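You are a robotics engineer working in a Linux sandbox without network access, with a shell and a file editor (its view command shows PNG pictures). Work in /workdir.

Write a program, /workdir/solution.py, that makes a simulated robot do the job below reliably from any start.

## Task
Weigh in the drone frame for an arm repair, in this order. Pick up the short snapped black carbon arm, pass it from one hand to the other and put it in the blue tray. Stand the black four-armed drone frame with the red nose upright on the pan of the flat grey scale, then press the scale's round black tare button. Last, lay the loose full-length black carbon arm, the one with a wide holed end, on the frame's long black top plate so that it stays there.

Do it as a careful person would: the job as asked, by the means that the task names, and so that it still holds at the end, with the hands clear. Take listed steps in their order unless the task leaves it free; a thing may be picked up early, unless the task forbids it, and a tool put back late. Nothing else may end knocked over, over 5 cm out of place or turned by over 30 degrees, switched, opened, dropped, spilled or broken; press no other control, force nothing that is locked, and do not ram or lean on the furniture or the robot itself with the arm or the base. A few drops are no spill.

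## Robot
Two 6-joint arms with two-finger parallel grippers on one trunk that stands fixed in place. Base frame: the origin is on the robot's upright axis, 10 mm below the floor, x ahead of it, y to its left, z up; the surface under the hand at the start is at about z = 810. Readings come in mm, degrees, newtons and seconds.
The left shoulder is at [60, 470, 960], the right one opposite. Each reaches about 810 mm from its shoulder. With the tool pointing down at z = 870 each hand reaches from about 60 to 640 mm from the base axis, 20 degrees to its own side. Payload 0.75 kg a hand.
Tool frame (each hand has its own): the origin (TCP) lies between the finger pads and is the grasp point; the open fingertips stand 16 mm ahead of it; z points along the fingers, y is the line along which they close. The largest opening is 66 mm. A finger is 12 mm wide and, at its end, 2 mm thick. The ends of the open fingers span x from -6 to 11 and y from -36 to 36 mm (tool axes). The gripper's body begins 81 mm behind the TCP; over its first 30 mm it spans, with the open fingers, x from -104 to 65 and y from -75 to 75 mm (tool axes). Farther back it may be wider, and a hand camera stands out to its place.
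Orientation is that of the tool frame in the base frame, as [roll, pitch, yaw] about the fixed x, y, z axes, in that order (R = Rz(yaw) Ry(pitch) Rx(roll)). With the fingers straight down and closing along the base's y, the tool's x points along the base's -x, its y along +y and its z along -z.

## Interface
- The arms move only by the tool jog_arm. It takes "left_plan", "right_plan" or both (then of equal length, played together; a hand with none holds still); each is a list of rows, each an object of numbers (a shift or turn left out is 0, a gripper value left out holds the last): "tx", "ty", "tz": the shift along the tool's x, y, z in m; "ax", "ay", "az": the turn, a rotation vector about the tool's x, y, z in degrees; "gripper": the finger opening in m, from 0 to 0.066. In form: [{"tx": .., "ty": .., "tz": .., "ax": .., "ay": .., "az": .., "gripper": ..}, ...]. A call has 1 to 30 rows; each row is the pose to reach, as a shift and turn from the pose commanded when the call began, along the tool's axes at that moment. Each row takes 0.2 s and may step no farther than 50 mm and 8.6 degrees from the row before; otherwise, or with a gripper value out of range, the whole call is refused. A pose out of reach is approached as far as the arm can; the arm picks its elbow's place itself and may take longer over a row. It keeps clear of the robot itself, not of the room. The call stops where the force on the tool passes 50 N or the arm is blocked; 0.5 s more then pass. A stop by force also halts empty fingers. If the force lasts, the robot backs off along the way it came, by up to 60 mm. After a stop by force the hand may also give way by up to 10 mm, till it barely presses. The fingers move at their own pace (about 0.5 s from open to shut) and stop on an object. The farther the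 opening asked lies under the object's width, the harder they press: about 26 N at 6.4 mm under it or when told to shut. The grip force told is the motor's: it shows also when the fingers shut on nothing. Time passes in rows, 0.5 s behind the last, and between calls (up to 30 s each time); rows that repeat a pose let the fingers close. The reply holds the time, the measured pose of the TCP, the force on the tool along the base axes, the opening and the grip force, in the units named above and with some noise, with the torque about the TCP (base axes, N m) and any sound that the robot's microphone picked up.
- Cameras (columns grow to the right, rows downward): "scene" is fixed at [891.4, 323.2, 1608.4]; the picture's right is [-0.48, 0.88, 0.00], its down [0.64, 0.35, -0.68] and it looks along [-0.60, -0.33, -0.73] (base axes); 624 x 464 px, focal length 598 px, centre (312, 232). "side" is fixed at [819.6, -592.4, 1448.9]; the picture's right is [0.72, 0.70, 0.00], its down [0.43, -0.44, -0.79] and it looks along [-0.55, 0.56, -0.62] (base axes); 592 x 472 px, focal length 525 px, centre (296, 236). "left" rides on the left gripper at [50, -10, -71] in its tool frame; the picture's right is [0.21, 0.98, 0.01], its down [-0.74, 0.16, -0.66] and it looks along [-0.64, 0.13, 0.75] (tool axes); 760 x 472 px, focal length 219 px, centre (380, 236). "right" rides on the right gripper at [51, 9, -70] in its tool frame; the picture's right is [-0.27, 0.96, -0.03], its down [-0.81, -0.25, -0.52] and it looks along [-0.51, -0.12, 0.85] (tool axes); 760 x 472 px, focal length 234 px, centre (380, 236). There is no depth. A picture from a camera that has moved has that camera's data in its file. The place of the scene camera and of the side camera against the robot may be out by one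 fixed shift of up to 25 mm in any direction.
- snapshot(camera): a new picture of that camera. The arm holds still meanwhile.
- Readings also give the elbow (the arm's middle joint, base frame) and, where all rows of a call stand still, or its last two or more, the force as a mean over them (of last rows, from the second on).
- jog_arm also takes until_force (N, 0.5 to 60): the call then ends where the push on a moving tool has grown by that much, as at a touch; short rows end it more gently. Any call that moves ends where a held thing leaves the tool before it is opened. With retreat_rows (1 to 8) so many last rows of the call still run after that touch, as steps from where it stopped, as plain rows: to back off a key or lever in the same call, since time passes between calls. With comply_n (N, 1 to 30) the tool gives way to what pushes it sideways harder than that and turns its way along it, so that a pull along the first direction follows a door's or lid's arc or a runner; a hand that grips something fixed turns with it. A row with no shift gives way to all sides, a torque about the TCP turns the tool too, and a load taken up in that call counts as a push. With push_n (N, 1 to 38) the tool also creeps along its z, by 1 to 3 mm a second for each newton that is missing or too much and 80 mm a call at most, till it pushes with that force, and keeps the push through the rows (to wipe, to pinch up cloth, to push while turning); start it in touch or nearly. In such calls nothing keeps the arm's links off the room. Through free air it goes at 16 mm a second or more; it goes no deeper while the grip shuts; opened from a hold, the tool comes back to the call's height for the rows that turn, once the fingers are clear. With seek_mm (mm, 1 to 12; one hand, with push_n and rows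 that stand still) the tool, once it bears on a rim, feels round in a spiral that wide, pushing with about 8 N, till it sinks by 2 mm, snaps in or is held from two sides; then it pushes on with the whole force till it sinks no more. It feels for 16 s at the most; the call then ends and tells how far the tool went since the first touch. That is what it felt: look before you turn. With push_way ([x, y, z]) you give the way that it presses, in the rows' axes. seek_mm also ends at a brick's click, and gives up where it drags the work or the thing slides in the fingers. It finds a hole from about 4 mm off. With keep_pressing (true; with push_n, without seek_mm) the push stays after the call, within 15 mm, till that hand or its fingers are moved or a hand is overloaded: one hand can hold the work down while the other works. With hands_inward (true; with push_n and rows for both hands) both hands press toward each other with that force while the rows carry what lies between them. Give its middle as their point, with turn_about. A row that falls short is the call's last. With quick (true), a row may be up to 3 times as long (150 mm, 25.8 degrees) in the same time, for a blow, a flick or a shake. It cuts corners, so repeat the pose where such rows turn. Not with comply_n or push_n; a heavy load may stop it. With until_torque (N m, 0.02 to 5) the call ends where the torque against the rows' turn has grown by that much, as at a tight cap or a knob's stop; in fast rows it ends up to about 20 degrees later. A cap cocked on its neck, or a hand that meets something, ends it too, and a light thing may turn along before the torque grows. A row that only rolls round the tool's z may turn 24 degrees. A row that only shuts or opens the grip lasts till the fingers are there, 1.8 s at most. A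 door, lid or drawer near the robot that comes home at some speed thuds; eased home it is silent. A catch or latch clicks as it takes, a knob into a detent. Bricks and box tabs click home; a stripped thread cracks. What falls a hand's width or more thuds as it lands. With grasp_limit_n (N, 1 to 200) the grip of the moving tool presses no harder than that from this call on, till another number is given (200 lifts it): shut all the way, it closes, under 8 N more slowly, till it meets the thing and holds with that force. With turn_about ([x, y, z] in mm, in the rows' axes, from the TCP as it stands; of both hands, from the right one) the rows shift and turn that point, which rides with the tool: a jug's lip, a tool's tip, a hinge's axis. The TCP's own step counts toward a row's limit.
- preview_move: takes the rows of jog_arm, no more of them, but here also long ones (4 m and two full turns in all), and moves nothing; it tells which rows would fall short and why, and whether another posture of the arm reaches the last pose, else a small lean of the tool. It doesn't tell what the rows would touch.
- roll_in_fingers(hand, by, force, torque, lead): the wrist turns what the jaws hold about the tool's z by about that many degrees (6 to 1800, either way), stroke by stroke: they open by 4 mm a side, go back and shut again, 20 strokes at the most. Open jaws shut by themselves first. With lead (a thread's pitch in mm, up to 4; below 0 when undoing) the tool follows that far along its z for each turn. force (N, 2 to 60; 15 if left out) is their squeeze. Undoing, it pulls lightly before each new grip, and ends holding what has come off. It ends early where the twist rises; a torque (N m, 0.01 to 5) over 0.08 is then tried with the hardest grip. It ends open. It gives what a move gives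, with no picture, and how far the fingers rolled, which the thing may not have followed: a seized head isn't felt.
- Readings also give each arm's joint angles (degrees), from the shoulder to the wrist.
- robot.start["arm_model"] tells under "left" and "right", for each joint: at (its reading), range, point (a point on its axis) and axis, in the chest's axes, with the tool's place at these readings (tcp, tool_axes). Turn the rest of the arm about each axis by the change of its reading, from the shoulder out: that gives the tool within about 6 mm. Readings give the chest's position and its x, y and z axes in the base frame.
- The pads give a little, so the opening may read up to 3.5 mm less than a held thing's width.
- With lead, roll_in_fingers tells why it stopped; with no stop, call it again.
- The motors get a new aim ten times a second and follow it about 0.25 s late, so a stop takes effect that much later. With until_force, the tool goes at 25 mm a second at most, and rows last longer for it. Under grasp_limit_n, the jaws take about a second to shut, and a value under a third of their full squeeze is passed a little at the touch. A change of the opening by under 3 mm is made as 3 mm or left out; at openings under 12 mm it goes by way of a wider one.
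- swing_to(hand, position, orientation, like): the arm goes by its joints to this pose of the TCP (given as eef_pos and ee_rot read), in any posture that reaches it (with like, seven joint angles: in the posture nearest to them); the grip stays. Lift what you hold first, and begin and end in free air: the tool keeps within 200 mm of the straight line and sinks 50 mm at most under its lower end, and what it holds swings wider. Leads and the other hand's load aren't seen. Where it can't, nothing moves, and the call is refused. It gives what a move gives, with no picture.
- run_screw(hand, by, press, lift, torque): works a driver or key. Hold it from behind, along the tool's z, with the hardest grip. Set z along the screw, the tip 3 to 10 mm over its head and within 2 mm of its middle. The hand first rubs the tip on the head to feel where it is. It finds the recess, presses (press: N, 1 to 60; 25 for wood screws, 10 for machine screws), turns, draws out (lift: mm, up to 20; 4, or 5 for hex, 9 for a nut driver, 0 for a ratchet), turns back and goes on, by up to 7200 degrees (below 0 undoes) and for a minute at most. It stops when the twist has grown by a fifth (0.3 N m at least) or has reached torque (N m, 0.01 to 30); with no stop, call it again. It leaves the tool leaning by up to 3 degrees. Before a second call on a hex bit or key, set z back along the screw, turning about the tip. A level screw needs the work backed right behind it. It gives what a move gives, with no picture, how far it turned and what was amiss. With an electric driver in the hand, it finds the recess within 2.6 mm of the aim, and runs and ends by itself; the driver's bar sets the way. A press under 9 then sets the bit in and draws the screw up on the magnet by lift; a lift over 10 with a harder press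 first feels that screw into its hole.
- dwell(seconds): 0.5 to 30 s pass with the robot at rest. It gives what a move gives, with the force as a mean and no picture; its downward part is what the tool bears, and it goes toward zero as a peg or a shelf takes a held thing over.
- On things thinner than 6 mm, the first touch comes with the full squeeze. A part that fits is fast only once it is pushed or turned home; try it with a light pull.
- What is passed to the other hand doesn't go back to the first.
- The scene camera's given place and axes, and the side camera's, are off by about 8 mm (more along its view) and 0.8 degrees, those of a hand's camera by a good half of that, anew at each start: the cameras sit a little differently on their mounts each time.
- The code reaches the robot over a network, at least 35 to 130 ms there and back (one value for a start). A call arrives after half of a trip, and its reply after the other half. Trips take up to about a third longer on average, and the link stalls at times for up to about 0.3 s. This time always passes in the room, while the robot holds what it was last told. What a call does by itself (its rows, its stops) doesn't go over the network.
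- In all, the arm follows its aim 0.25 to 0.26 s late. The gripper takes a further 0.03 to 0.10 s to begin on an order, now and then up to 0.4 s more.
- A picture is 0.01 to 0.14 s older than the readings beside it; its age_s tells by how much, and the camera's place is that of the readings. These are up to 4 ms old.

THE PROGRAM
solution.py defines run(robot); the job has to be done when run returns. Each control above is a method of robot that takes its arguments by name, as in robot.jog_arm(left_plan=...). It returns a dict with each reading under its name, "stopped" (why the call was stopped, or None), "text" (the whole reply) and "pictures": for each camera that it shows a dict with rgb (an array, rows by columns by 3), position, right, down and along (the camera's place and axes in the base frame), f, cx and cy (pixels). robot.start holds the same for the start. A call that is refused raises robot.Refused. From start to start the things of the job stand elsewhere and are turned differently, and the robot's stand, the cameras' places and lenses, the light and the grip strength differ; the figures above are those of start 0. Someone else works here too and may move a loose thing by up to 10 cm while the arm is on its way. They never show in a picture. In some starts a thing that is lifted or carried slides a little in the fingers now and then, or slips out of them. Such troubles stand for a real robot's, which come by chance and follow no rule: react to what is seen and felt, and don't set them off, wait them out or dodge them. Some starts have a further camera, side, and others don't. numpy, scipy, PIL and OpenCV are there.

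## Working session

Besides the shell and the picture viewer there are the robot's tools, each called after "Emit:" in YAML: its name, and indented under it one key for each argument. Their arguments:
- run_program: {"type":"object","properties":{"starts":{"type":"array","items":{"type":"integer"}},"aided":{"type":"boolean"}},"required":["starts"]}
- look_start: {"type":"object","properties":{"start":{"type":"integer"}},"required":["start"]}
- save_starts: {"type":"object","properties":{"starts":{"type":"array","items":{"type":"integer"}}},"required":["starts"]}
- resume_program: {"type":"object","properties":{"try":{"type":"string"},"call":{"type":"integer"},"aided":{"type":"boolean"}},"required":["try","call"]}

Start 0 reads:
clock: 0.0
left_eef_pos: [343.7, 83.9, 1016.2]
left_ee_rot: [179.4, -0.5, 180.0]
left_wrist_force: [0.5, -0.6, 0.7]
left_torque: [0.06, 0.02, 0.04]
left_finger_gap: 66.0
left_gripper_force: 0.1
left_joint angles: [53.7, 25.3, 0.0, 62.7, 0.1, 92.8, 53.6]
left_elbow: [168.0, 323.1, 1205.9]
right_eef_pos: [307.3, -176.2, 1062.8]
right_ee_rot: [-179.3, -0.4, -180.0]
right_wrist_force: [0.2, -0.6, -0.1]
right_torque: [0.03, -0.04, -0.02]
right_finger_gap: 66.0
right_gripper_force: 0.0
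right_joint angles: [49.9, 5.3, 0.0, 83.0, -0.1, 92.6, 49.9]
right_elbow: [116.1, -403.0, 1253.0]
chest position: [0.0, 0.1, 960.1]
chest axes: [[1.0, 0.0, 0.0], [0.0, 1.0, 0.0], [0.0, 0.0, 1.0]]
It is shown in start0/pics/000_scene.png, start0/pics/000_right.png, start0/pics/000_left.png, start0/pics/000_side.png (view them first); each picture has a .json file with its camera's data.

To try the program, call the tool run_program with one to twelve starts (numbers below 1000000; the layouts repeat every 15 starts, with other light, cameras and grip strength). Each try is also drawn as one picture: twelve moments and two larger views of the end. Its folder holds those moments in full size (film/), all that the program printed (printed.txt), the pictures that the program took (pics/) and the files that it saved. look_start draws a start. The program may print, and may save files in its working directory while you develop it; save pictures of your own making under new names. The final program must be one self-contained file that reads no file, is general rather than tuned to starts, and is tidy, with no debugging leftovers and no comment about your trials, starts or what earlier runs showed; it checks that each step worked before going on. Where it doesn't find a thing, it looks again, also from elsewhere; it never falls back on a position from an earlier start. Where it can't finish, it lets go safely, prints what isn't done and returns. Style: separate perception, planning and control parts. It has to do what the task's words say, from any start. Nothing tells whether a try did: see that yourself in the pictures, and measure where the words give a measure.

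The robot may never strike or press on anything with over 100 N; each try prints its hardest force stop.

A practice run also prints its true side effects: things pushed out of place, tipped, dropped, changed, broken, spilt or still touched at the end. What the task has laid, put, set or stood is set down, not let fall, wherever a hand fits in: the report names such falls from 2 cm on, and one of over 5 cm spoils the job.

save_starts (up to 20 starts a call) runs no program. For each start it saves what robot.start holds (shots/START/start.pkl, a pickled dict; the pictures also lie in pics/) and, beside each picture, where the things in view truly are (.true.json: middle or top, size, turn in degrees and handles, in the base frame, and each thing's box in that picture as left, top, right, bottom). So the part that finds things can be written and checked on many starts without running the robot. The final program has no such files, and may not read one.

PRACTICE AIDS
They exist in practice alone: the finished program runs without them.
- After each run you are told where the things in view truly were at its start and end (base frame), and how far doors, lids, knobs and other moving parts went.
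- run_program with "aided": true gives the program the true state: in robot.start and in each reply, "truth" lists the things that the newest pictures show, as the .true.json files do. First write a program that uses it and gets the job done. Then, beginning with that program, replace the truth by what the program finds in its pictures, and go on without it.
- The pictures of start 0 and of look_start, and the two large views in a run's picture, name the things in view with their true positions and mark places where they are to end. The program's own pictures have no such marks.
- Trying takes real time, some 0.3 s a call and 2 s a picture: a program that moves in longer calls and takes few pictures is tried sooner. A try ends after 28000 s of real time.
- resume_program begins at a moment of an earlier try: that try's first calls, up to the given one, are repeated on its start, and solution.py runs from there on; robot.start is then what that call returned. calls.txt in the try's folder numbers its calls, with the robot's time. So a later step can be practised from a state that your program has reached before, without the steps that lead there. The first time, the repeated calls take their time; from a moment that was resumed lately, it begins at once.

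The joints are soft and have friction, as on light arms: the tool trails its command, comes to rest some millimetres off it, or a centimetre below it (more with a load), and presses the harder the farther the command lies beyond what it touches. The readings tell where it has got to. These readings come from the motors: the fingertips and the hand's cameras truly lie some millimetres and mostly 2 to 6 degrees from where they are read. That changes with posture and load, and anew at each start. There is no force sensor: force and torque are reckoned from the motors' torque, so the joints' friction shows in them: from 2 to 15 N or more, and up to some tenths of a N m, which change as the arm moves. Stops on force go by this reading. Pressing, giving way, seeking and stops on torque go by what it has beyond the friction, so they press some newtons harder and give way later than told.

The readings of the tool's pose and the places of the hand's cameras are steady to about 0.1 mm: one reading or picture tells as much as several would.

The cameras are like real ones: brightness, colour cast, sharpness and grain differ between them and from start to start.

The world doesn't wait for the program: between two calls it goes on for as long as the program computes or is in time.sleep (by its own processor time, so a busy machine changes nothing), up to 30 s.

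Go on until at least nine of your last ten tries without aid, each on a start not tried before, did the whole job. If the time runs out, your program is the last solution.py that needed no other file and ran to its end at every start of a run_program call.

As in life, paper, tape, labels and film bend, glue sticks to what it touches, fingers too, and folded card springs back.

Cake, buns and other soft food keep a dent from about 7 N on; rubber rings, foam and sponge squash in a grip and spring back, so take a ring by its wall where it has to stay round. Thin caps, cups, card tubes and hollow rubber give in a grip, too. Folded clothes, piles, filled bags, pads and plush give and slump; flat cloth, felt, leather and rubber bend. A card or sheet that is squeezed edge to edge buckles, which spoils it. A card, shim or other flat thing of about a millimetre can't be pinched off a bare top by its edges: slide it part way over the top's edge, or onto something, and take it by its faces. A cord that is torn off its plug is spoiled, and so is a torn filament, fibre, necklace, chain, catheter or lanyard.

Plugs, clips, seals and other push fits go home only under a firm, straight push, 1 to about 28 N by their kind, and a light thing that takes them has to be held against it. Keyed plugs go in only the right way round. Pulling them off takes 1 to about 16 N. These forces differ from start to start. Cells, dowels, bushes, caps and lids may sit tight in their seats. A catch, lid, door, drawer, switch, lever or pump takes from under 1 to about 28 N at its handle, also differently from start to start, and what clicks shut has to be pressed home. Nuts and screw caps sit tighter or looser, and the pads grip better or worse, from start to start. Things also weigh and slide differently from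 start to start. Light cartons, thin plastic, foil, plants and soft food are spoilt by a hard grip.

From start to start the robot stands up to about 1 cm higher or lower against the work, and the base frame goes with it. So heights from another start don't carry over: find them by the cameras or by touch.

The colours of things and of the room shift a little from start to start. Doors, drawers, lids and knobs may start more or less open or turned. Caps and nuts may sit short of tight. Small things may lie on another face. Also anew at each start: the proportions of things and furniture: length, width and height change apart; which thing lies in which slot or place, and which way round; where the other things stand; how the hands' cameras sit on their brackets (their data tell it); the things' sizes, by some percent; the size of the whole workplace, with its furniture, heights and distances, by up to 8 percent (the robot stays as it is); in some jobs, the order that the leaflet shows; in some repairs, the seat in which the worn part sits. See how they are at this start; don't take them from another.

```bash
cd /workdir; ls -laR . | head -50; cat start0/pics/*.json; nproc; python3 -c "import cv2, scipy, numpy; print(cv2.__version__, scipy.__version__, numpy.__version__)"; pip list 2>/dev/null
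```

```text
.:
total 16
drwxr-xr-x  4 agent agent 4096 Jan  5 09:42 .
drwxr-xr-x 22 root  root  4096 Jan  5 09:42 ..
drwxr-xr-x  2 agent agent 4096 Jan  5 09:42 pics
drwxr-xr-x  3 agent agent 4096 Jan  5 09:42 start0

./pics:
total 8
drwxr-xr-x 2 agent agent 4096 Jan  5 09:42 .
drwxr-xr-x 4 agent agent 4096 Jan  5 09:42 ..

./start0:
total 12
drwxr-xr-x 3 agent agent 4096 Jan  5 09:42 .
drwxr-xr-x 4 agent agent 4096 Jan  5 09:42 ..
drwxr-xr-x 2 agent agent 4096 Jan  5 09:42 pics

./start0/pics:
total 1852
drwxr-xr-x 2 agent agent   4096 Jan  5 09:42 .
drwxr-xr-x 3 agent agent   4096 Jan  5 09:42 ..
-rw-r--r-- 1 agent agent    194 Jan  1  1970 000_left.json
-rw-r--r-- 1 agent agent 515807 Jan  1  1970 000_left.png
-rw-r--r-- 1 agent agent    197 Jan  1  1970 000_right.json
-rw-r--r-- 1 agent agent 529123 Jan  1  1970 000_right.png
-rw-r--r-- 1 agent agent    195 Jan  1  1970 000_scene.json
-rw-r--r-- 1 agent agent 454224 Jan  1  1970 000_scene.png
-rw-r--r-- 1 agent agent    195 Jan  1  1970 000_side.json
-rw-r--r-- 1 agent agent 366865 Jan  1  1970 000_side.png
{"position": [294.2, 73.3, 1087.3], "right": [-0.2048, 0.9788, 0.0039], "down": [0.7435, 0.153, 0.6509], "along": [0.6366, 0.1361, -0.7591], "f": 218.7, "cx": 380.0, "cy": 236.0, "age_s": 0.048}{"position": [256.9, -165.4, 1134.4], "right": [0.2742, 0.9615, 0.021], "down": [0.8179, -0.2446, 0.5207], "along": [0.5058, -0.1256, -0.8535], "f": 233.9, "cx": 380.0, "cy": 236.0, "age_s": 0.025}{"position": [891.4, 323.2, 1608.4], "right": [-0.4789, 0.8779, 0.0], "down": [0.6399, 0.3491, -0.6846], "along": [-0.601, -0.3279, -0.7289], "f": 597.7, "cx": 312.0, "cy": 232.0, "age_s": 0.062}{"position": [819.6, -592.4, 1448.9], "right": [0.717, 0.6971, 0.0], "down": [0.4299, -0.4422, -0.7872], "along": [-0.5487, 0.5644, -0.6167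], "f": 525.3, "cx": 296.0, "cy": 236.0, "age_s": 0.116}2
4.12.0 1.16.1 2.3.5
```

View /workdir/start0/pics/000_scene.png

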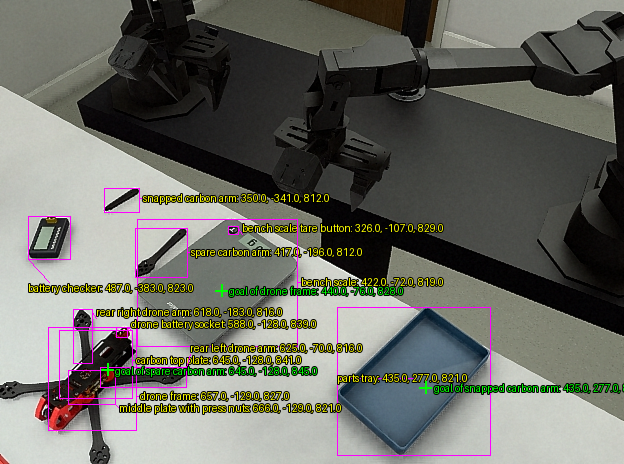

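View /workdir/start0/pics/000_side.png

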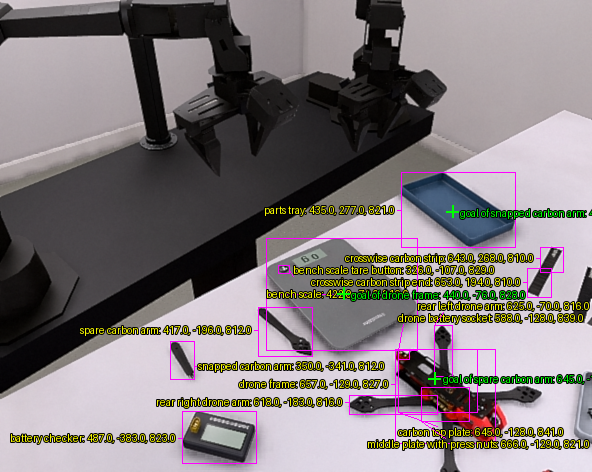

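View /workdir/start0/pics/000_left.png

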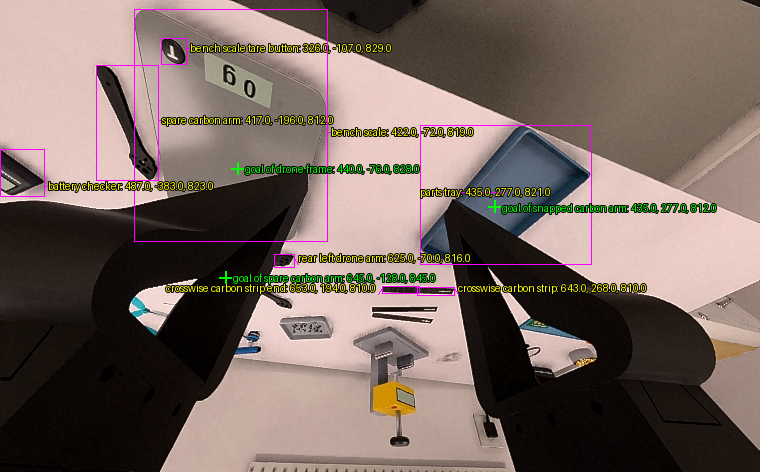

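View /workdir/start0/pics/000_right.png

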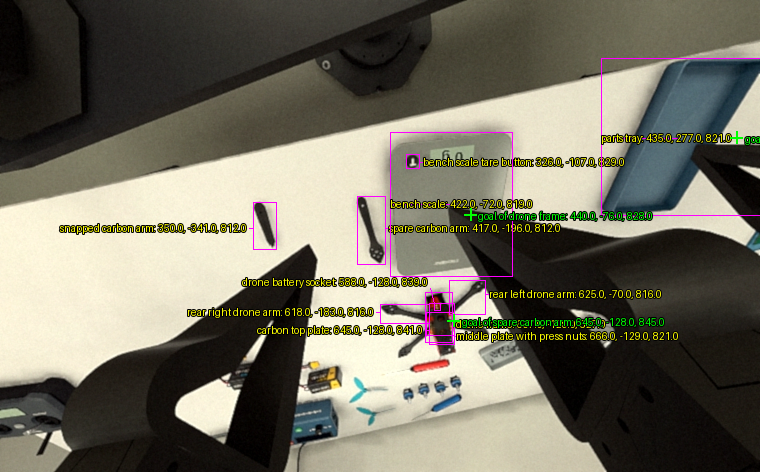

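Emit:
save_starts:
  starts: [0,1,2,3,4,5,6,7,8,9,10,11,12,13,14,15,16,17,18,19]

```text
shots/0: start.pkl, pics/000_scene.true.json, pics/000_right.true.json, pics/000_left.true.json, pics/000_side.true.json
shots/1: start.pkl, pics/000_scene.true.json, pics/000_right.true.json, pics/000_left.true.json, pics/000_side.true.json
shots/2: start.pkl, pics/000_scene.true.json, pics/000_right.true.json, pics/000_left.true.json, pics/000_side.true.json
shots/3: start.pkl, pics/000_scene.true.json, pics/000_right.true.json, pics/000_left.true.json, pics/000_side.true.json
shots/4: start.pkl, pics/000_scene.true.json, pics/000_right.true.json, pics/000_left.true.json, pics/000_side.true.json
shots/5: start.pkl, pics/000_scene.true.json, pics/000_right.true.json, pics/000_left.true.json, pics/000_side.true.json
shots/6: start.pkl, pics/000_scene.true.json, pics/000_right.true.json, pics/000_left.true.json, pics/000_side.true.json
shots/7: start.pkl, pics/000_scene.true.json, pics/000_right.true.json, pics/000_left.true.json, pics/000_side.true.json
shots/8: start.pkl, pics/000_scene.true.json, pics/000_right.true.json, pics/000_left.true.json, pics/000_side.true.json
shots/9: start.pkl, pics/000_scene.true.json, pics/000_right.true.json, pics/000_left.true.json, pics/000_side.true.json
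shots/10: start.pkl, pics/000_scene.true.json, pics/000_right.true.json, pics/000_left.true.json, pics/000_side.true.json
shots/11: start.pkl, pics/000_scene.true.json, pics/000_right.true.json, pics/000_left.true.json, pics/000_side.true.json
shots/12: start.pkl, pics/000_scene.true.json, pics/000_right.true.json, pics/000_left.true.json, pics/000_side.true.json
shots/13: start.pkl, pics/000_scene.true.json, pics/000_right.true.json, pics/000_left.true.json, pics/000_side.true.json
shots/14: start.pkl, pics/000_scene.true.json, pics/000_right.true.json, pics/000_left.true.json, pics/000_side.true.json
shots/15: start.pkl, pics/000_scene.true.json, pics/000_right.true.json, pics/000_left.true.json, pics/000_side.true.json
shots/16: start.pkl, pics/000_scene.true.json, pics/000_right.true.json, pics/000_left.true.json, pics/000_side.true.json
shots/17: start.pkl, pics/000_scene.true.json, pics/000_right.true.json, pics/000_left.true.json, pics/000_side.true.json
shots/18: start.pkl, pics/000_scene.true.json, pics/000_right.true.json, pics/000_left.true.json, pics/000_side.true.json
shots/19: start.pkl, pics/000_scene.true.json, pics/000_right.true.json, pics/000_left.true.json, pics/000_side.true.json
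```

```bash
cd /workdir; ls -R shots/0 shots/1; cat shots/0/pics/000_side.true.json; echo; python3 -c "
import pickle, pprint
s=pickle.load(open('shots/0/start.pkl','rb'))
for k,v in s.items():
    if k=='pictures':
        for c,p in v.items(): print(c,{a:(b.shape if a=='rgb' else b) for a,b in p.items()})
    else: print(k,':',v)
"; free -g
```

```text
shots/0:
pics
start.pkl

shots/0/pics:
000_left.json
000_left.png
000_left.true.json
000_right.json
000_right.png
000_right.true.json
000_scene.json
000_scene.png
000_scene.true.json
000_side.json
000_side.png
000_side.true.json

shots/1:
pics
start.pkl

shots/1/pics:
000_left.json
000_left.png
000_left.true.json
000_right.json
000_right.png
000_right.true.json
000_scene.json
000_scene.png
000_scene.true.json
000_side.json
000_side.png
000_side.true.json
{"time_s": 0.0, "things": [{"name": "snapped carbon arm", "centre": [350.0, -341.0, 812.0], "size": [77.0, 15.0, 5.0], "yaw": -14.0, "tilt": 0, "foot_top_z": [810.0, 815.0], "box": [170, 341, 194, 379]}, {"name": "parts tray", "top": [435.0, 277.0, 812.0], "size": [200.0, 110.0], "yaw": 164.0}, {"name": "drone frame", "centre": [657.0, -129.0, 827.0], "size": [49.0, 157.0, 35.0], "yaw": -94.0, "tilt": 0, "foot_top_z": [810.0, 845.0], "box": [395, 349, 495, 443]}, {"name": "bench scale pan", "top": [440.0, -76.0, 828.0], "size": [146.0, 140.0], "yaw": -103.0}, {"name": "bench scale tare button", "centre": [326.0, -107.0, 829.0], "handles": [[326.0, -107.0, 831.0]], "moves": "slides", "axis": [0.0, 0.0, -1.0], "now": -0.0, "shut_open": [0.0, 2.0], "box": [278, 265, 289, 273]}, {"name": "spare carbon arm", "centre": [417.0, -196.0, 812.0], "size": [125.0, 26.0, 5.0], "yaw": -4.0, "tilt": 0, "foot_top_z": [810.0, 815.0], "box": [258, 307, 312, 356]}, {"name": "carbon top plate",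 "centre": [645.0, -128.0, 841.0], "size": [43.0, 107.0, 2.0], "yaw": -94.0, "tilt": 0, "foot_top_z": [840.0, 842.0], "box": [398, 349, 477, 412]}, {"name": "bench scale", "centre": [422.0, -72.0, 819.0], "size": [170.0, 220.0, 18.0], "yaw": -103.0, "tilt": 0, "foot_top_z": [810.0, 828.0], "box": [266, 238, 417, 350]}, {"name": "parts tray", "centre": [435.0, 277.0, 821.0], "size": [210.0, 120.0, 22.0], "yaw": 164.0, "tilt": 0, "foot_top_z": [810.0, 832.0], "box": [401, 172, 515, 247]}, {"name": "drone battery socket", "centre": [588.0, -128.0, 839.0], "size": [8.0, 16.0, 16.0], "yaw": -94.0, "tilt": 0, "foot_top_z": [831.0, 846.0], "box": [398, 350, 409, 359]}, {"name": "battery checker", "centre": [487.0, -383.0, 823.0], "size": [84.0, 48.0, 26.0], "yaw": -150.0, "tilt": 0, "foot_top_z": [810.0, 836.0], "box": [182, 411, 256, 463]}, {"name": "rear left drone arm", "centre": [625.0, -70.0, 816.0], "size": [125.0, 26.0, 5.0], "yaw": 124.0, "tilt": 180, "foot_top_z": [814.0, 819.0], "box": [434, 325, 452, 376]}, {"name": "crosswise carbon strip end", "centre": [653.0, 194.0, 810.0], "moves": "turns", "axis": [-0.99, -0.14, 0.0], "pivot": [648.0, 231.0, 810.0], "now": 0.0, "shut_open": [-100.0, 100.0], "box": [527, 268, 551, 297]}, {"name": "rear right drone arm", "centre": [618.0, -183.0, 816.0], "size": [125.0, 26.0, 5.0], "yaw": -132.0, "tilt": 180, "foot_top_z": [814.0, 819.0], "box": [349, 395, 437, 414]}, {"name": "crosswise carbon strip", "centre": [643.0, 268.0, 810.0], "size": [75.0, 20.0, 1.0], "yaw": -82.0, "tilt": 0, "foot_top_z": [810.0, 811.0], "box": [540, 247, 563, 272]}, {"name": "middle plate with press nuts", "centre": [666.0, -129.0, 821.0], "size": [51.0, 57.0, 5.0], "yaw": -94.0, "tilt": 180, "foot_top_z": [819.0, 823.0], "box": [421, 387, 469, 421]}]}
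stopped : None
text : clock: 0.0
left_eef_pos: [343.7, 83.9, 1016.2]
left_ee_rot: [179.4, -0.5, 180.0]
left_wrist_force: [0.5, -0.6, 0.7]
left_torque: [0.06, 0.02, 0.04]
left_finger_gap: 66.0
left_gripper_force: 0.1
left_joint angles: [53.7, 25.3, 0.0, 62.7, 0.1, 92.8, 53.6]
left_elbow: [168.0, 323.1, 1205.9]
right_eef_pos: [307.3, -176.2, 1062.8]
right_ee_rot: [-179.3, -0.4, -180.0]
right_wrist_force: [0.2, -0.6, -0.1]
right_torque: [0.03, -0.04, -0.02]
right_finger_gap: 66.0
right_gripper_force: 0.0
right_joint angles: [49.9, 5.3, 0.0, 83.0, -0.1, 92.6, 49.9]
right_elbow: [116.1, -403.0, 1253.0]
chest position: [0.0, 0.1, 960.1]
chest axes: [[1.0, 0.0, 0.0], [0.0, 1.0, 0.0], [0.0, 0.0, 1.0]]
clock : 0.0
left_eef_pos : [343.7, 83.9, 1016.2]
left_ee_rot : [179.4, -0.5, 180.0]
left_wrist_force : [0.5, -0.6, 0.7]
left_torque : [0.06, 0.02, 0.04]
left_finger_gap : 66.0
left_gripper_force : 0.1
left_joint angles : [53.7, 25.3, 0.0, 62.7, 0.1, 92.8, 53.6]
left_elbow : [168.0, 323.1, 1205.9]
right_eef_pos : [307.3, -176.2, 1062.8]
right_ee_rot : [-179.3, -0.4, -180.0]
right_wrist_force : [0.2, -0.6, -0.1]
right_torque : [0.03, -0.04, -0.02]
right_finger_gap : 66.0
right_gripper_force : 0.0
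right_joint angles : [49.9, 5.3, 0.0, 83.0, -0.1, 92.6, 49.9]
right_elbow : [116.1, -403.0, 1253.0]
chest position : [0.0, 0.1, 960.1]
chest axes : [[1.0, 0.0, 0.0], [0.0, 1.0, 0.0], [0.0, 0.0, 1.0]]
scene {'position': array([ 891.4,  323.2, 1608.4]), 'right': array([-0.4789,  0.8779,  0.    ]), 'down': array([ 0.6399,  0.3491, -0.6846]), 'along': array([-0.601 , -0.3279, -0.7289]), 'f': 597.7, 'cx': 312.0, 'cy': 232.0, 'age_s': 0.062, 'rgb': (464, 624, 3)}
right {'position': array([ 256.9, -165.4, 1134.4]), 'right': array([0.2742, 0.9615, 0.021 ]), 'down': array([ 0.8179, -0.2446,  0.5207]), 'along': array([ 0.5058, -0.1256, -0.8535]), 'f': 233.9, 'cx': 380.0, 'cy': 236.0, 'age_s': 0.025, 'rgb': (472, 760, 3)}
left {'position': array([ 294.2,   73.3, 1087.3]), 'right': array([-0.2048,  0.9788,  0.0039]), 'down': array([0.7435, 0.153 , 0.6509]), 'along': array([ 0.6366,  0.1361, -0.7591]), 'f': 218.7, 'cx': 380.0, 'cy': 236.0, 'age_s': 0.048, 'rgb': (472, 760, 3)}
side {'position': array([ 819.6, -592.4, 1448.9]), 'right': array([0.717 , 0.6971, 0.    ]), 'down': array([ 0.4299, -0.4422, -0.7872]), 'along': array([-0.5487,  0.5644, -0.6167]), 'f': 525.3, 'cx': 296.0, 'cy': 236.0, 'age_s': 0.116, 'rgb': (472, 592, 3)}
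arm_model : {'left': {'at': [53.66, 25.31, 0.0, 62.71, 0.08, 92.82, 53.56], 'range': [[-175.0, 175.0], [-104.0, 70.0], [0.0, 0.0], [2.0, 178.0], [-175.0, 175.0], [-105.0, 126.0], [-175.0, 175.0]], 'point': [[60.0, 470.0, -48.1], [60.0, 470.0, 0.0], [60.0, 470.0, 0.0], [167.9, 323.3, 245.7], [286.4, 162.3, 252.6], [345.6, 81.8, 256.1], [344.5, 83.0, 151.3]], 'axis': [[0.0, 0.0, -1.0], [0.8055, 0.5926, 0.0], [0.0, 0.0, 0.0], [0.8055, 0.5926, 0.0], [-0.5923, 0.805, -0.0344], [0.8055, 0.5926, -0.0015], [0.01, -0.0111, 0.9999]], 'slides': [False, False, False, False, False, False, False], 'tcp': [343.7, 84.0, 56.3], 'tool_axes': [[-1.0, 0.0008, 0.0092], [0.0009, 0.9999, 0.0111], [-0.0092, 0.0111, -0.9999]]}, 'right': {'at': [49.92, 5.28, 0.0, 82.96, -0.06, 92.59, 49.88], 'range': [[-175.0, 175.0], [-104.0, 70.0], [0.0, 0.0], [2.0, 178.0], [-175.0, 175.0], [-105.0, 126.0], [-175.0, 175.0]], 'point': [[60.0, -470.0, -48.0], [60.0, -470.0, 0.0], [60.0, -470.0, 0.0], [116.0, -403.5, 293.2], [244.7, -250.5, 299.4], [309.0, -174.0, 302.5], [308.1, -175.3, 197.7]], 'axis': [[0.0, 0.0, 1.0], [-0.7652, 0.6438, 0.0], [0.0, 0.0, 0.0], [-0.7652, 0.6438, 0.0], [0.6435, 0.7648, 0.0307], [-0.7651, 0.6439, -0.001], [-0.0086, -0.0117, -0.9999]], 'slides': [False, False, False, False, False, False, False], 'tcp': [307.4, -176.4, 102.7], 'tool_axes': [[-1.0, 0.0002, 0.0078], [0.0001, 0.9999, -0.0117], [-0.0078, -0.0117, -0.9999]]}}
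               total        used        free      shared  buff/cache   available
Mem:               3           0           3           0           0           3
Swap:              0           0           0
```

```bash
cd /workdir; mkdir -p dev view; cat > dev/common.py <<'E'
import pickle, json, glob, numpy as np, cv2
def load(s):
    return pickle.load(open(f'/workdir/shots/{s}/start.pkl','rb'))
def truth(s):
    T={}
    for f in glob.glob(f'/workdir/shots/{s}/pics/*.true.json'):
        for t in json.load(open(f))['things']:
            n=t['name']+(' top' if 'top' in t else '')
            T[n]=t
    return T
def grid(ims, cols, scale=1.0):
    h=max(i.shape[0] for i in ims); w=max(i.shape[1] for i in ims)
    rows=(len(ims)+cols-1)//cols
    out=np.zeros((rows*h,cols*w,3),np.uint8)
    for k,i in enumerate(ims):
        if i.ndim==2: i=np.dstack([i]*3)
        out[(k//cols)*h:(k//cols)*h+i.shape[0],(k%cols)*w:(k%cols)*w+i.shape[1]]=i
    if scale!=1: out=cv2.resize(out,None,fx=scale,fy=scale,interpolation=cv2.INTER_AREA)
    return out
def save(name,rgb):
    cv2.imwrite('/workdir/view/'+name, rgb[...,::-1] if rgb.ndim==3 else rgb)
E
cd dev; python3 -c "
from common import *
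for s in range(20):
    T=truth(s); st=load(s)
    print('==',s, list(st['pictures']), st['left_eef_pos'], st['right_eef_pos'], st['chest position'], st['arm_model']['left']['point'][1], st['arm_model']['right']['point'][1])
    for n in ['snapped carbon arm','spare carbon arm','drone frame','carbon top plate','bench scale','bench scale pan top','bench scale tare button','parts tray','battery checker']:
        t=T.get(n)
        if t: print('  ',n,t.get('centre',t.get('top')),t.get('size'),t.get('yaw'),t.get('tilt'),t.get('foot_top_z'))
        else: print('  ',n,None)
    print('   others',[ (n,t.get('centre')) for n,t in T.items() if not any(k in n for k in ['drone','carbon arm','scale','parts tray','checker','plate'])])
for cam in ['scene','side','left','right']:
    ims=[]
    for s in range(15):
        p=load(s)['pictures'].get(cam)
        if p is not None:
            im=p['rgb'].copy(); cv2.putText(im,str(s),(10,30),0,1,(255,0,0),2); ims.append(im)
    save(cam+'_a.png',grid(ims[:9],3,0.85)); save(cam+'_b.png',grid(ims[9:],3,0.85))
"
```

```text
== 0 ['scene', 'right', 'left', 'side'] [343.7, 83.9, 1016.2] [307.3, -176.2, 1062.8] [0.0, 0.1, 960.1] [60.0, 470.0, 0.0] [60.0, -470.0, 0.0]
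   snapped carbon arm [350.0, -341.0, 812.0] [77.0, 15.0, 5.0] -14.0 0 [810.0, 815.0]
   spare carbon arm [417.0, -196.0, 812.0] [125.0, 26.0, 5.0] -4.0 0 [810.0, 815.0]
   drone frame [657.0, -129.0, 827.0] [49.0, 157.0, 35.0] -94.0 0 [810.0, 845.0]
   carbon top plate [645.0, -128.0, 841.0] [43.0, 107.0, 2.0] -94.0 0 [840.0, 842.0]
   bench scale [422.0, -72.0, 819.0] [170.0, 220.0, 18.0] -103.0 0 [810.0, 828.0]
   bench scale pan top [440.0, -76.0, 828.0] [146.0, 140.0] -103.0 None None
   bench scale tare button [326.0, -107.0, 829.0] None None None None
   parts tray [435.0, 277.0, 821.0] [210.0, 120.0, 22.0] 164.0 0 [810.0, 832.0]
   battery checker [487.0, -383.0, 823.0] [84.0, 48.0, 26.0] -150.0 0 [810.0, 836.0]
   others [('crosswise carbon strip end', [653.0, 194.0, 810.0]), ('crosswise carbon strip', [643.0, 268.0, 810.0])]
== 1 ['scene', 'right', 'left', 'side'] [343.9, 85.6, 996.3] [294.2, -198.3, 1095.8] [0.1, 0.1, 960.1] [60.0, 470.0, 0.0] [60.0, -470.0, 0.0]
   snapped carbon arm [464.0, -353.0, 792.0] [77.0, 15.0, 5.0] 90.0 0 [790.0, 795.0]
   spare carbon arm [351.0, -289.0, 792.0] [125.0, 26.0, 5.0] -79.0 0 [790.0, 795.0]
   drone frame [639.0, -67.0, 807.0] [49.0, 157.0, 35.0] -83.0 0 [790.0, 825.0]
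   carbon top plate [626.0, -68.0, 821.0] [43.0, 107.0, 2.0] -83.0 0 [820.0, 822.0]
   bench scale [395.0, -50.0, 799.0] [170.0, 220.0, 18.0] -87.0 0 [790.0, 808.0]
   bench scale pan top [413.0, -49.0, 808.0] [146.0, 140.0] -87.0 None None
   bench scale tare button [312.0, -109.0, 809.0] None None None None
   parts tray [350.0, 311.0, 801.0] [210.0, 120.0, 22.0] 87.0 0 [790.0, 812.0]
   battery checker None
   others [('crosswise carbon strip end', [575.0, 263.0, 790.0]), ('crosswise carbon strip', [548.0, 333.0, 790.0]), ('woven carbon strip end', [615.0, 259.0, 790.0])]
== 2 ['scene', 'right', 'left', 'side'] [313.8, 164.7, 1069.5] [338.0, -703.0, 997.5] [-0.1, 0.1, 959.9] [60.0, 470.0, 0.0] [60.0, -470.0, 0.0]
   snapped carbon arm [486.0, -221.0, 805.0] [77.0, 15.0, 5.0] -71.0 0 [802.0, 807.0]
   spare carbon arm [445.0, -93.0, 805.0] [125.0, 26.0, 5.0] 156.0 0 [802.0, 807.0]
   drone frame [645.0, 50.0, 820.0] [49.0, 157.0, 35.0] -81.0 0 [802.0, 837.0]
   carbon top plate [633.0, 48.0, 834.0] [43.0, 107.0, 2.0] -81.0 0 [833.0, 835.0]
   bench scale [398.0, 51.0, 811.0] [170.0, 220.0, 18.0] -82.0 0 [802.0, 820.0]
   bench scale pan top [416.0, 54.0, 820.0] [146.0, 140.0] -82.0 None None
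   bench scale tare button [321.0, -15.0, 821.0] None None None None
   parts tray [298.0, 339.0, 813.0] [210.0, 120.0, 22.0] -62.0 0 [802.0, 824.0]
   battery checker None
   others [('crosswise carbon strip end', [515.0, 368.0, 803.0]), ('throttle stick', [716.0, -736.0, 861.0]), ('radio controller', [727.0, -781.0, 834.0]), ('left stick gimbal', [727.0, -736.0, 842.0]), ('controller power button', [723.0, -781.0, 845.0])]
== 3 ['scene', 'right', 'left', 'side'] [301.2, 187.6, 1084.1] [274.3, -95.0, 1063.4] [-0.0, -0.1, 959.9] [60.0, 470.0, 0.0] [60.0, -470.0, 0.0]
   snapped carbon arm [383.0, -183.0, 797.0] [77.0, 15.0, 5.0] 146.0 0 [795.0, 800.0]
   spare carbon arm [340.0, -74.0, 797.0] [125.0, 26.0, 5.0] -150.0 0 [795.0, 800.0]
   drone frame [646.0, 87.0, 812.0] [49.0, 157.0, 35.0] -84.0 0 [795.0, 830.0]
   carbon top plate [633.0, 86.0, 826.0] [43.0, 107.0, 2.0] -84.0 0 [825.0, 827.0]
   bench scale [400.0, 89.0, 804.0] [170.0, 220.0, 18.0] -89.0 0 [795.0, 813.0]
   bench scale pan top [418.0, 90.0, 813.0] [146.0, 140.0] -89.0 None None
   bench scale tare button [315.0, 33.0, 814.0] None None None None
   parts tray [449.0, 319.0, 806.0] [210.0, 120.0, 22.0] 167.0 0 [795.0, 817.0]
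   battery checker [606.0, -199.0, 808.0] [84.0, 48.0, 26.0] -34.0 0 [795.0, 821.0]
   others [('crosswise carbon strip end', [535.0, 425.0, 795.0])]
== 4 ['scene', 'right', 'left', 'side'] [340.6, 96.3, 1003.0] [313.8, -165.8, 1042.2] [-0.1, 0.2, 960.0] [60.0, 470.0, 0.0] [60.0, -470.0, 0.0]
   snapped carbon arm [384.0, -343.0, 798.0] [77.0, 15.0, 5.0] -164.0 0 [796.0, 801.0]
   spare carbon arm [351.0, -198.0, 798.0] [125.0, 26.0, 5.0] -142.0 0 [796.0, 801.0]
   drone frame [662.0, -87.0, 813.0] [49.0, 157.0, 35.0] -92.0 0 [796.0, 831.0]
   carbon top plate [650.0, -86.0, 827.0] [43.0, 107.0, 2.0] -92.0 0 [826.0, 828.0]
   bench scale [420.0, -44.0, 805.0] [170.0, 220.0, 18.0] -106.0 0 [796.0, 814.0]
   bench scale pan top [437.0, -49.0, 814.0] [146.0, 140.0] -106.0 None None
   bench scale tare button [322.0, -74.0, 815.0] None None None None
   parts tray [470.0, 282.0, 807.0] [210.0, 120.0, 22.0] -132.0 0 [796.0, 818.0]
   battery checker [506.0, -348.0, 809.0] [84.0, 48.0, 26.0] -43.0 0 [796.0, 822.0]
   others [('crosswise carbon strip end', [614.0, 239.0, 796.0]), ('crosswise carbon strip', [653.0, 303.0, 796.0])]
== 5 ['scene', 'right', 'left', 'side'] [328.8, 259.4, 1109.0] [348.8, -64.3, 1007.5] [-0.1, -0.0, 960.1] [60.0, 470.0, 0.0] [60.0, -470.0, 0.0]
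   snapped carbon arm [508.0, -183.0, 803.0] [77.0, 15.0, 5.0] 125.0 0 [801.0, 806.0]
   spare carbon arm [303.0, -38.0, 803.0] [125.0, 26.0, 5.0] 116.0 0 [801.0, 806.0]
   drone frame [646.0, 134.0, 818.0] [49.0, 157.0, 35.0] -80.0 0 [801.0, 836.0]
   carbon top plate [634.0, 132.0, 832.0] [43.0, 107.0, 2.0] -80.0 0 [831.0, 833.0]
   bench scale [405.0, 132.0, 810.0] [170.0, 220.0, 18.0] -83.0 0 [801.0, 819.0]
   bench scale pan top [423.0, 134.0, 819.0] [146.0, 140.0] -83.0 None None
   bench scale tare button [326.0, 68.0, 820.0] None None None None
   parts tray [391.0, 303.0, 812.0] [210.0, 120.0, 22.0] 0.0 0 [801.0, 823.0]
   battery checker [647.0, -136.0, 814.0] [84.0, 48.0, 26.0] -86.0 0 [801.0, 827.0]
   others [('crosswise carbon strip end', [532.0, 442.0, 801.0])]
== 6 ['scene', 'right', 'left', 'side'] [353.1, 29.1, 1014.2] [438.4, -311.1, 1044.0] [0.0, -0.1, 959.9] [60.0, 470.0, 0.0] [60.0, -470.0, 0.0]
   snapped carbon arm [444.0, -294.0, 811.0] [77.0, 15.0, 5.0] 156.0 0 [809.0, 814.0]
   spare carbon arm [365.0, -237.0, 811.0] [125.0, 26.0, 5.0] 164.0 0 [809.0, 814.0]
   drone frame [658.0, -100.0, 826.0] [49.0, 157.0, 35.0] -83.0 0 [809.0, 843.0]
   carbon top plate [645.0, -101.0, 840.0] [43.0, 107.0, 2.0] -83.0 0 [839.0, 841.0]
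   bench scale [412.0, -86.0, 818.0] [170.0, 220.0, 18.0] -90.0 0 [809.0, 827.0]
   bench scale pan top [430.0, -86.0, 827.0] [146.0, 140.0] -90.0 None None
   bench scale tare button [326.0, -140.0, 828.0] None None None None
   parts tray [458.0, 184.0, 820.0] [210.0, 120.0, 22.0] -160.0 0 [809.0, 831.0]
   battery checker [639.0, -391.0, 822.0] [84.0, 48.0, 26.0] -53.0 0 [809.0, 835.0]
   others [('crosswise carbon strip end', [574.0, 220.0, 809.0]), ('main plug of the small battery', [735.0, -382.0, 813.0])]
== 7 ['scene', 'right', 'left', 'side'] [353.7, 23.1, 1013.9] [342.8, -240.3, 1078.4] [0.0, -0.0, 959.9] [60.0, 470.0, 0.0] [60.0, -470.0, 0.0]
   snapped carbon arm [334.0, -367.0, 811.0] [77.0, 15.0, 5.0] -177.0 0 [809.0, 814.0]
   spare carbon arm [456.0, -351.0, 811.0] [125.0, 26.0, 5.0] -67.0 0 [809.0, 814.0]
   drone frame [636.0, -91.0, 826.0] [49.0, 157.0, 35.0] -85.0 0 [809.0, 843.0]
   carbon top plate [624.0, -92.0, 840.0] [43.0, 107.0, 2.0] -85.0 0 [839.0, 841.0]
   bench scale [386.0, -63.0, 818.0] [170.0, 220.0, 18.0] -93.0 0 [809.0, 827.0]
   bench scale pan top [404.0, -64.0, 827.0] [146.0, 140.0] -93.0 None None
   bench scale tare button [297.0, -113.0, 828.0] None None None None
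   parts tray [394.0, 184.0, 820.0] [210.0, 120.0, 22.0] -49.0 0 [809.0, 831.0]
   battery checker None
   others [('crosswise carbon strip end', [520.0, 232.0, 809.0])]
== 8 ['scene', 'right', 'left', 'side'] [334.4, 117.7, 1049.9] [297.7, -192.5, 1111.6] [-0.1, 0.3, 959.8] [60.0, 470.0, 0.0] [60.0, -470.0, 0.0]
   snapped carbon arm [299.0, -217.0, 802.0] [77.0, 15.0, 5.0] -74.0 0 [799.0, 804.0]
   spare carbon arm [374.0, -340.0, 802.0] [125.0, 26.0, 5.0] -76.0 0 [799.0, 804.0]
   drone frame [603.0, -22.0, 817.0] [49.0, 157.0, 35.0] -88.0 0 [799.0, 834.0]
   carbon top plate [591.0, -22.0, 831.0] [43.0, 107.0, 2.0] -88.0 0 [830.0, 832.0]
   bench scale [365.0, 8.0, 808.0] [170.0, 220.0, 18.0] -83.0 0 [799.0, 817.0]
   bench scale pan top [383.0, 10.0, 817.0] [146.0, 140.0] -83.0 None None
   bench scale tare button [286.0, -57.0, 818.0] None None None None
   parts tray [435.0, 219.0, 810.0] [210.0, 120.0, 22.0] -6.0 0 [799.0, 821.0]
   battery checker [462.0, -259.0, 812.0] [84.0, 48.0, 26.0] -97.0 0 [799.0, 825.0]
   others [('crosswise carbon strip end', [489.0, 317.0, 800.0]), ('crosswise carbon strip', [545.0, 367.0, 800.0])]
== 9 ['scene', 'right', 'left', 'side'] [314.0, 164.3, 1082.9] [374.3, -187.4, 1010.6] [0.1, 0.1, 959.9] [60.0, 470.0, 0.0] [60.0, -470.0, 0.0]
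   snapped carbon arm [402.0, -283.0, 805.0] [77.0, 15.0, 5.0] 30.0 0 [803.0, 808.0]
   spare carbon arm [274.0, -223.0, 805.0] [125.0, 26.0, 5.0] -79.0 0 [803.0, 808.0]
   drone frame [590.0, 24.0, 820.0] [49.0, 157.0, 35.0] -85.0 0 [803.0, 837.0]
   carbon top plate [578.0, 23.0, 834.0] [43.0, 107.0, 2.0] -85.0 0 [833.0, 835.0]
   bench scale [348.0, 44.0, 812.0] [170.0, 220.0, 18.0] -97.0 0 [803.0, 821.0]
   bench scale pan top [366.0, 42.0, 821.0] [146.0, 140.0] -97.0 None None
   bench scale tare button [256.0, 1.0, 822.0] None None None None
   parts tray [332.0, 363.0, 814.0] [210.0, 120.0, 22.0] -142.0 0 [803.0, 826.0]
   battery checker [545.0, -304.0, 816.0] [84.0, 48.0, 26.0] -50.0 0 [803.0, 829.0]
   others [('main plug of the small battery', [659.0, -260.0, 807.0]), ('main plug of the large battery', [586.0, -392.0, 807.0])]
== 10 ['scene', 'right', 'left', 'side'] [313.1, 166.1, 1067.0] [343.5, -83.8, 1011.5] [-0.1, -0.0, 960.0] [60.0, 470.0, 0.0] [60.0, -470.0, 0.0]
   snapped carbon arm [334.0, -119.0, 807.0] [77.0, 15.0, 5.0] -72.0 0 [804.0, 809.0]
   spare carbon arm [487.0, -180.0, 807.0] [125.0, 26.0, 5.0] 29.0 0 [804.0, 809.0]
   drone frame [637.0, 96.0, 821.0] [49.0, 157.0, 35.0] -81.0 0 [804.0, 839.0]
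   carbon top plate [625.0, 94.0, 836.0] [43.0, 107.0, 2.0] -81.0 0 [835.0, 837.0]
   bench scale [397.0, 98.0, 813.0] [170.0, 220.0, 18.0] -68.0 0 [804.0, 822.0]
   bench scale pan top [414.0, 105.0, 822.0] [146.0, 140.0] -68.0 None None
   bench scale tare button [338.0, 15.0, 823.0] None None None None
   parts tray [373.0, 441.0, 816.0] [210.0, 120.0, 22.0] 139.0 0 [804.0, 827.0]
   battery checker [630.0, -189.0, 817.0] [84.0, 48.0, 26.0] -119.0 0 [804.0, 830.0]
   others [('crosswise carbon strip end', [494.0, 426.0, 805.0])]
== 11 ['scene', 'right', 'left', 'side'] [336.5, 110.2, 1008.6] [314.4, -163.1, 1036.8] [-0.1, -0.1, 960.0] [60.0, 470.0, 0.0] [60.0, -470.0, 0.0]
   snapped carbon arm [448.0, -289.0, 804.0] [77.0, 15.0, 5.0] -61.0 0 [801.0, 806.0]
   spare carbon arm [300.0, -146.0, 804.0] [125.0, 26.0, 5.0] 138.0 0 [801.0, 806.0]
   drone frame [610.0, -10.0, 819.0] [49.0, 157.0, 35.0] -86.0 0 [801.0, 836.0]
   carbon top plate [598.0, -11.0, 833.0] [43.0, 107.0, 2.0] -86.0 0 [832.0, 834.0]
   bench scale [364.0, 18.0, 810.0] [170.0, 220.0, 18.0] -82.0 0 [801.0, 819.0]
   bench scale pan top [382.0, 20.0, 819.0] [146.0, 140.0] -82.0 None None
   bench scale tare button [287.0, -48.0, 820.0] None None None None
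   parts tray [396.0, 327.0, 813.0] [210.0, 120.0, 22.0] 9.0 0 [801.0, 824.0]
   battery checker [531.0, -315.0, 814.0] [84.0, 48.0, 26.0] -89.0 0 [801.0, 827.0]
   others [('crosswise carbon strip end', [524.0, 316.0, 802.0])]
== 12 ['scene', 'right', 'left', 'side'] [309.0, 172.9, 1071.0] [276.6, -86.4, 1067.2] [0.1, 0.0, 960.0] [60.0, 470.0, 0.0] [60.0, -470.0, 0.0]
   snapped carbon arm [358.0, -243.0, 812.0] [77.0, 15.0, 5.0] -87.0 0 [810.0, 815.0]
   spare carbon arm [438.0, -80.0, 812.0] [125.0, 26.0, 5.0] 119.0 0 [810.0, 815.0]
   drone frame [600.0, 55.0, 827.0] [49.0, 157.0, 35.0] -88.0 0 [810.0, 844.0]
   carbon top plate [588.0, 55.0, 841.0] [43.0, 107.0, 2.0] -88.0 0 [840.0, 842.0]
   bench scale [356.0, 78.0, 819.0] [170.0, 220.0, 18.0] -85.0 0 [810.0, 828.0]
   bench scale pan top [374.0, 79.0, 828.0] [146.0, 140.0] -85.0 None None
   bench scale tare button [275.0, 16.0, 829.0] None None None None
   parts tray [409.0, 412.0, 821.0] [210.0, 120.0, 22.0] 31.0 0 [810.0, 832.0]
   battery checker [580.0, -242.0, 823.0] [84.0, 48.0, 26.0] -114.0 0 [810.0, 836.0]
   others [('crosswise carbon strip end', [565.0, 382.0, 810.0])]
== 13 ['scene', 'right', 'left', 'side'] [326.1, 301.1, 1113.8] [289.4, 13.7, 1002.1] [-0.1, -0.1, 960.0] [60.0, 470.0, 0.0] [60.0, -470.0, 0.0]
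   snapped carbon arm [341.0, 28.0, 800.0] [77.0, 15.0, 5.0] 102.0 0 [797.0, 802.0]
   spare carbon arm [458.0, 93.0, 800.0] [125.0, 26.0, 5.0] 170.0 0 [797.0, 802.0]
   drone frame [633.0, 232.0, 814.0] [49.0, 157.0, 35.0] -81.0 0 [797.0, 832.0]
   carbon top plate [621.0, 230.0, 829.0] [43.0, 107.0, 2.0] -81.0 0 [828.0, 830.0]
   bench scale [393.0, 235.0, 806.0] [170.0, 220.0, 18.0] -85.0 0 [797.0, 815.0]
   bench scale pan top [411.0, 237.0, 815.0] [146.0, 140.0] -85.0 None None
   bench scale tare button [312.0, 173.0, 816.0] None None None None
   parts tray [295.0, 445.0, 808.0] [210.0, 120.0, 22.0] -87.0 0 [797.0, 819.0]
   battery checker [599.0, 5.0, 810.0] [84.0, 48.0, 26.0] -124.0 0 [797.0, 823.0]
   others [('crosswise carbon strip end', [497.0, 556.0, 798.0])]
== 14 ['scene', 'right', 'left', 'side'] [317.3, 158.4, 1064.3] [323.0, -144.0, 1045.6] [0.0, -0.0, 959.9] [60.0, 470.0, 0.0] [60.0, -470.0, 0.0]
   snapped carbon arm [417.0, -336.0, 800.0] [77.0, 15.0, 5.0] -54.0 0 [797.0, 802.0]
   spare carbon arm [388.0, -148.0, 800.0] [125.0, 26.0, 5.0] -12.0 0 [797.0, 802.0]
   drone frame [630.0, 30.0, 814.0] [49.0, 157.0, 35.0] -88.0 0 [797.0, 832.0]
   carbon top plate [617.0, 30.0, 829.0] [43.0, 107.0, 2.0] -88.0 0 [828.0, 830.0]
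   bench scale [390.0, 65.0, 806.0] [170.0, 220.0, 18.0] -106.0 0 [797.0, 815.0]
   bench scale pan top [407.0, 60.0, 815.0] [146.0, 140.0] -106.0 None None
   bench scale tare button [292.0, 36.0, 816.0] None None None None
   parts tray [337.0, 367.0, 808.0] [210.0, 120.0, 22.0] -91.0 0 [797.0, 819.0]
   battery checker [498.0, -220.0, 810.0] [84.0, 48.0, 26.0] -80.0 0 [797.0, 823.0]
   others [('crosswise carbon strip end', [572.0, 353.0, 798.0]), ('main plug of the large battery', [602.0, -385.0, 801.0])]
== 15 ['scene', 'right', 'left', 'side'] [350.8, 46.8, 1016.2] [296.6, -194.1, 1114.9] [0.1, -0.1, 960.1] [60.0, 470.0, 0.0] [60.0, -470.0, 0.0]
   snapped carbon arm [350.0, -341.0, 812.0] [77.0, 15.0, 5.0] -14.0 0 [810.0, 815.0]
   spare carbon arm [417.0, -196.0, 812.0] [125.0, 26.0, 5.0] -4.0 0 [810.0, 815.0]
   drone frame [657.0, -129.0, 827.0] [49.0, 157.0, 35.0] -94.0 0 [810.0, 845.0]
   carbon top plate [645.0, -128.0, 841.0] [43.0, 107.0, 2.0] -94.0 0 [840.0, 842.0]
   bench scale [422.0, -72.0, 819.0] [170.0, 220.0, 18.0] -103.0 0 [810.0, 828.0]
   bench scale pan top [440.0, -76.0, 828.0] [146.0, 140.0] -103.0 None None
   bench scale tare button [326.0, -107.0, 829.0] None None None None
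   parts tray [435.0, 277.0, 821.0] [210.0, 120.0, 22.0] 164.0 0 [810.0, 832.0]
   battery checker [487.0, -383.0, 823.0] [84.0, 48.0, 26.0] -150.0 0 [810.0, 836.0]
   others [('crosswise carbon strip end', [653.0, 194.0, 810.0]), ('crosswise carbon strip', [643.0, 268.0, 810.0])]
== 16 ['scene', 'right', 'left', 'side'] [343.1, 88.6, 1035.7] [300.9, -187.7, 1089.3] [-0.2, -0.1, 960.1] [60.0, 470.0, 0.0] [60.0, -470.0, 0.0]
   snapped carbon arm [463.0, -353.0, 792.0] [77.0, 15.0, 5.0] 90.0 0 [790.0, 795.0]
   spare carbon arm [351.0, -289.0, 792.0] [125.0, 26.0, 5.0] -79.0 0 [790.0, 795.0]
   drone frame [639.0, -67.0, 807.0] [49.0, 157.0, 35.0] -83.0 0 [790.0, 825.0]
   carbon top plate [626.0, -68.0, 821.0] [43.0, 107.0, 2.0] -83.0 0 [820.0, 822.0]
   bench scale [395.0, -50.0, 799.0] [170.0, 220.0, 18.0] -87.0 0 [790.0, 808.0]
   bench scale pan top [413.0, -49.0, 808.0] [146.0, 140.0] -87.0 None None
   bench scale tare button [312.0, -109.0, 809.0] None None None None
   parts tray [350.0, 311.0, 801.0] [210.0, 120.0, 22.0] 87.0 0 [790.0, 812.0]
   battery checker None
   others [('crosswise carbon strip end', [575.0, 263.0, 790.0]), ('crosswise carbon strip', [548.0, 333.0, 790.0]), ('woven carbon strip end', [615.0, 259.0, 790.0])]
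== 17 ['scene', 'right', 'left', 'side'] [330.6, 128.5, 1009.9] [338.0, -105.7, 1042.2] [-0.0, 0.1, 960.0] [60.0, 470.0, 0.0] [60.0, -470.0, 0.0]
   snapped carbon arm [486.0, -221.0, 805.0] [77.0, 15.0, 5.0] -71.0 0 [802.0, 807.0]
   spare carbon arm [445.0, -93.0, 805.0] [125.0, 26.0, 5.0] 156.0 0 [802.0, 807.0]
   drone frame [645.0, 50.0, 820.0] [49.0, 157.0, 35.0] -81.0 0 [802.0, 837.0]
   carbon top plate [633.0, 48.0, 834.0] [43.0, 107.0, 2.0] -81.0 0 [833.0, 835.0]
   bench scale [398.0, 51.0, 811.0] [170.0, 220.0, 18.0] -82.0 0 [802.0, 820.0]
   bench scale pan top [416.0, 54.0, 820.0] [146.0, 140.0] -82.0 None None
   bench scale tare button [321.0, -15.0, 821.0] None None None None
   parts tray [298.0, 339.0, 813.0] [210.0, 120.0, 22.0] -62.0 0 [802.0, 824.0]
   battery checker [622.0, -262.0, 815.0] [84.0, 48.0, 26.0] -120.0 0 [802.0, 828.0]
   others [('crosswise carbon strip end', [515.0, 368.0, 803.0])]
== 18 ['scene', 'right', 'left', 'side'] [353.1, 225.3, 1053.5] [275.1, -92.4, 1059.2] [0.0, -0.0, 959.9] [60.0, 470.0, 0.0] [60.0, -470.0, 0.0]
   snapped carbon arm [383.0, -183.0, 797.0] [77.0, 15.0, 5.0] 146.0 0 [795.0, 800.0]
   spare carbon arm [340.0, -74.0, 797.0] [125.0, 26.0, 5.0] -150.0 0 [795.0, 800.0]
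   drone frame [646.0, 87.0, 812.0] [49.0, 157.0, 35.0] -84.0 0 [795.0, 830.0]
   carbon top plate [633.0, 86.0, 826.0] [43.0, 107.0, 2.0] -84.0 0 [825.0, 827.0]
   bench scale [400.0, 89.0, 804.0] [170.0, 220.0, 18.0] -89.0 0 [795.0, 813.0]
   bench scale pan top [418.0, 90.0, 813.0] [146.0, 140.0] -89.0 None None
   bench scale tare button [315.0, 33.0, 814.0] None None None None
   parts tray [449.0, 319.0, 806.0] [210.0, 120.0, 22.0] 167.0 0 [795.0, 817.0]
   battery checker None
   others [('crosswise carbon strip end', [535.0, 425.0, 795.0]), ('crosswise carbon strip', [581.0, 483.0, 795.0])]
== 19 ['scene', 'right', 'left', 'side'] [280.1, 75.5, 1056.3] [302.9, -184.8, 1088.4] [-0.0, -0.0, 959.9] [60.0, 470.0, 0.0] [60.0, -470.0, 0.0]
   snapped carbon arm [384.0, -343.0, 798.0] [77.0, 15.0, 5.0] -164.0 0 [796.0, 801.0]
   spare carbon arm [351.0, -198.0, 798.0] [125.0, 26.0, 5.0] -142.0 0 [796.0, 801.0]
   drone frame [662.0, -87.0, 813.0] [49.0, 157.0, 35.0] -92.0 0 [796.0, 831.0]
   carbon top plate [650.0, -86.0, 827.0] [43.0, 107.0, 2.0] -92.0 0 [826.0, 828.0]
   bench scale [420.0, -44.0, 805.0] [170.0, 220.0, 18.0] -106.0 0 [796.0, 814.0]
   bench scale pan top [437.0, -49.0, 814.0] [146.0, 140.0] -106.0 None None
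   bench scale tare button [322.0, -74.0, 815.0] None None None None
   parts tray [470.0, 282.0, 807.0] [210.0, 120.0, 22.0] -132.0 0 [796.0, 818.0]
   battery checker [506.0, -348.0, 809.0] [84.0, 48.0, 26.0] -43.0 0 [796.0, 822.0]
   others [('crosswise carbon strip end', [614.0, 239.0, 796.0])]
```

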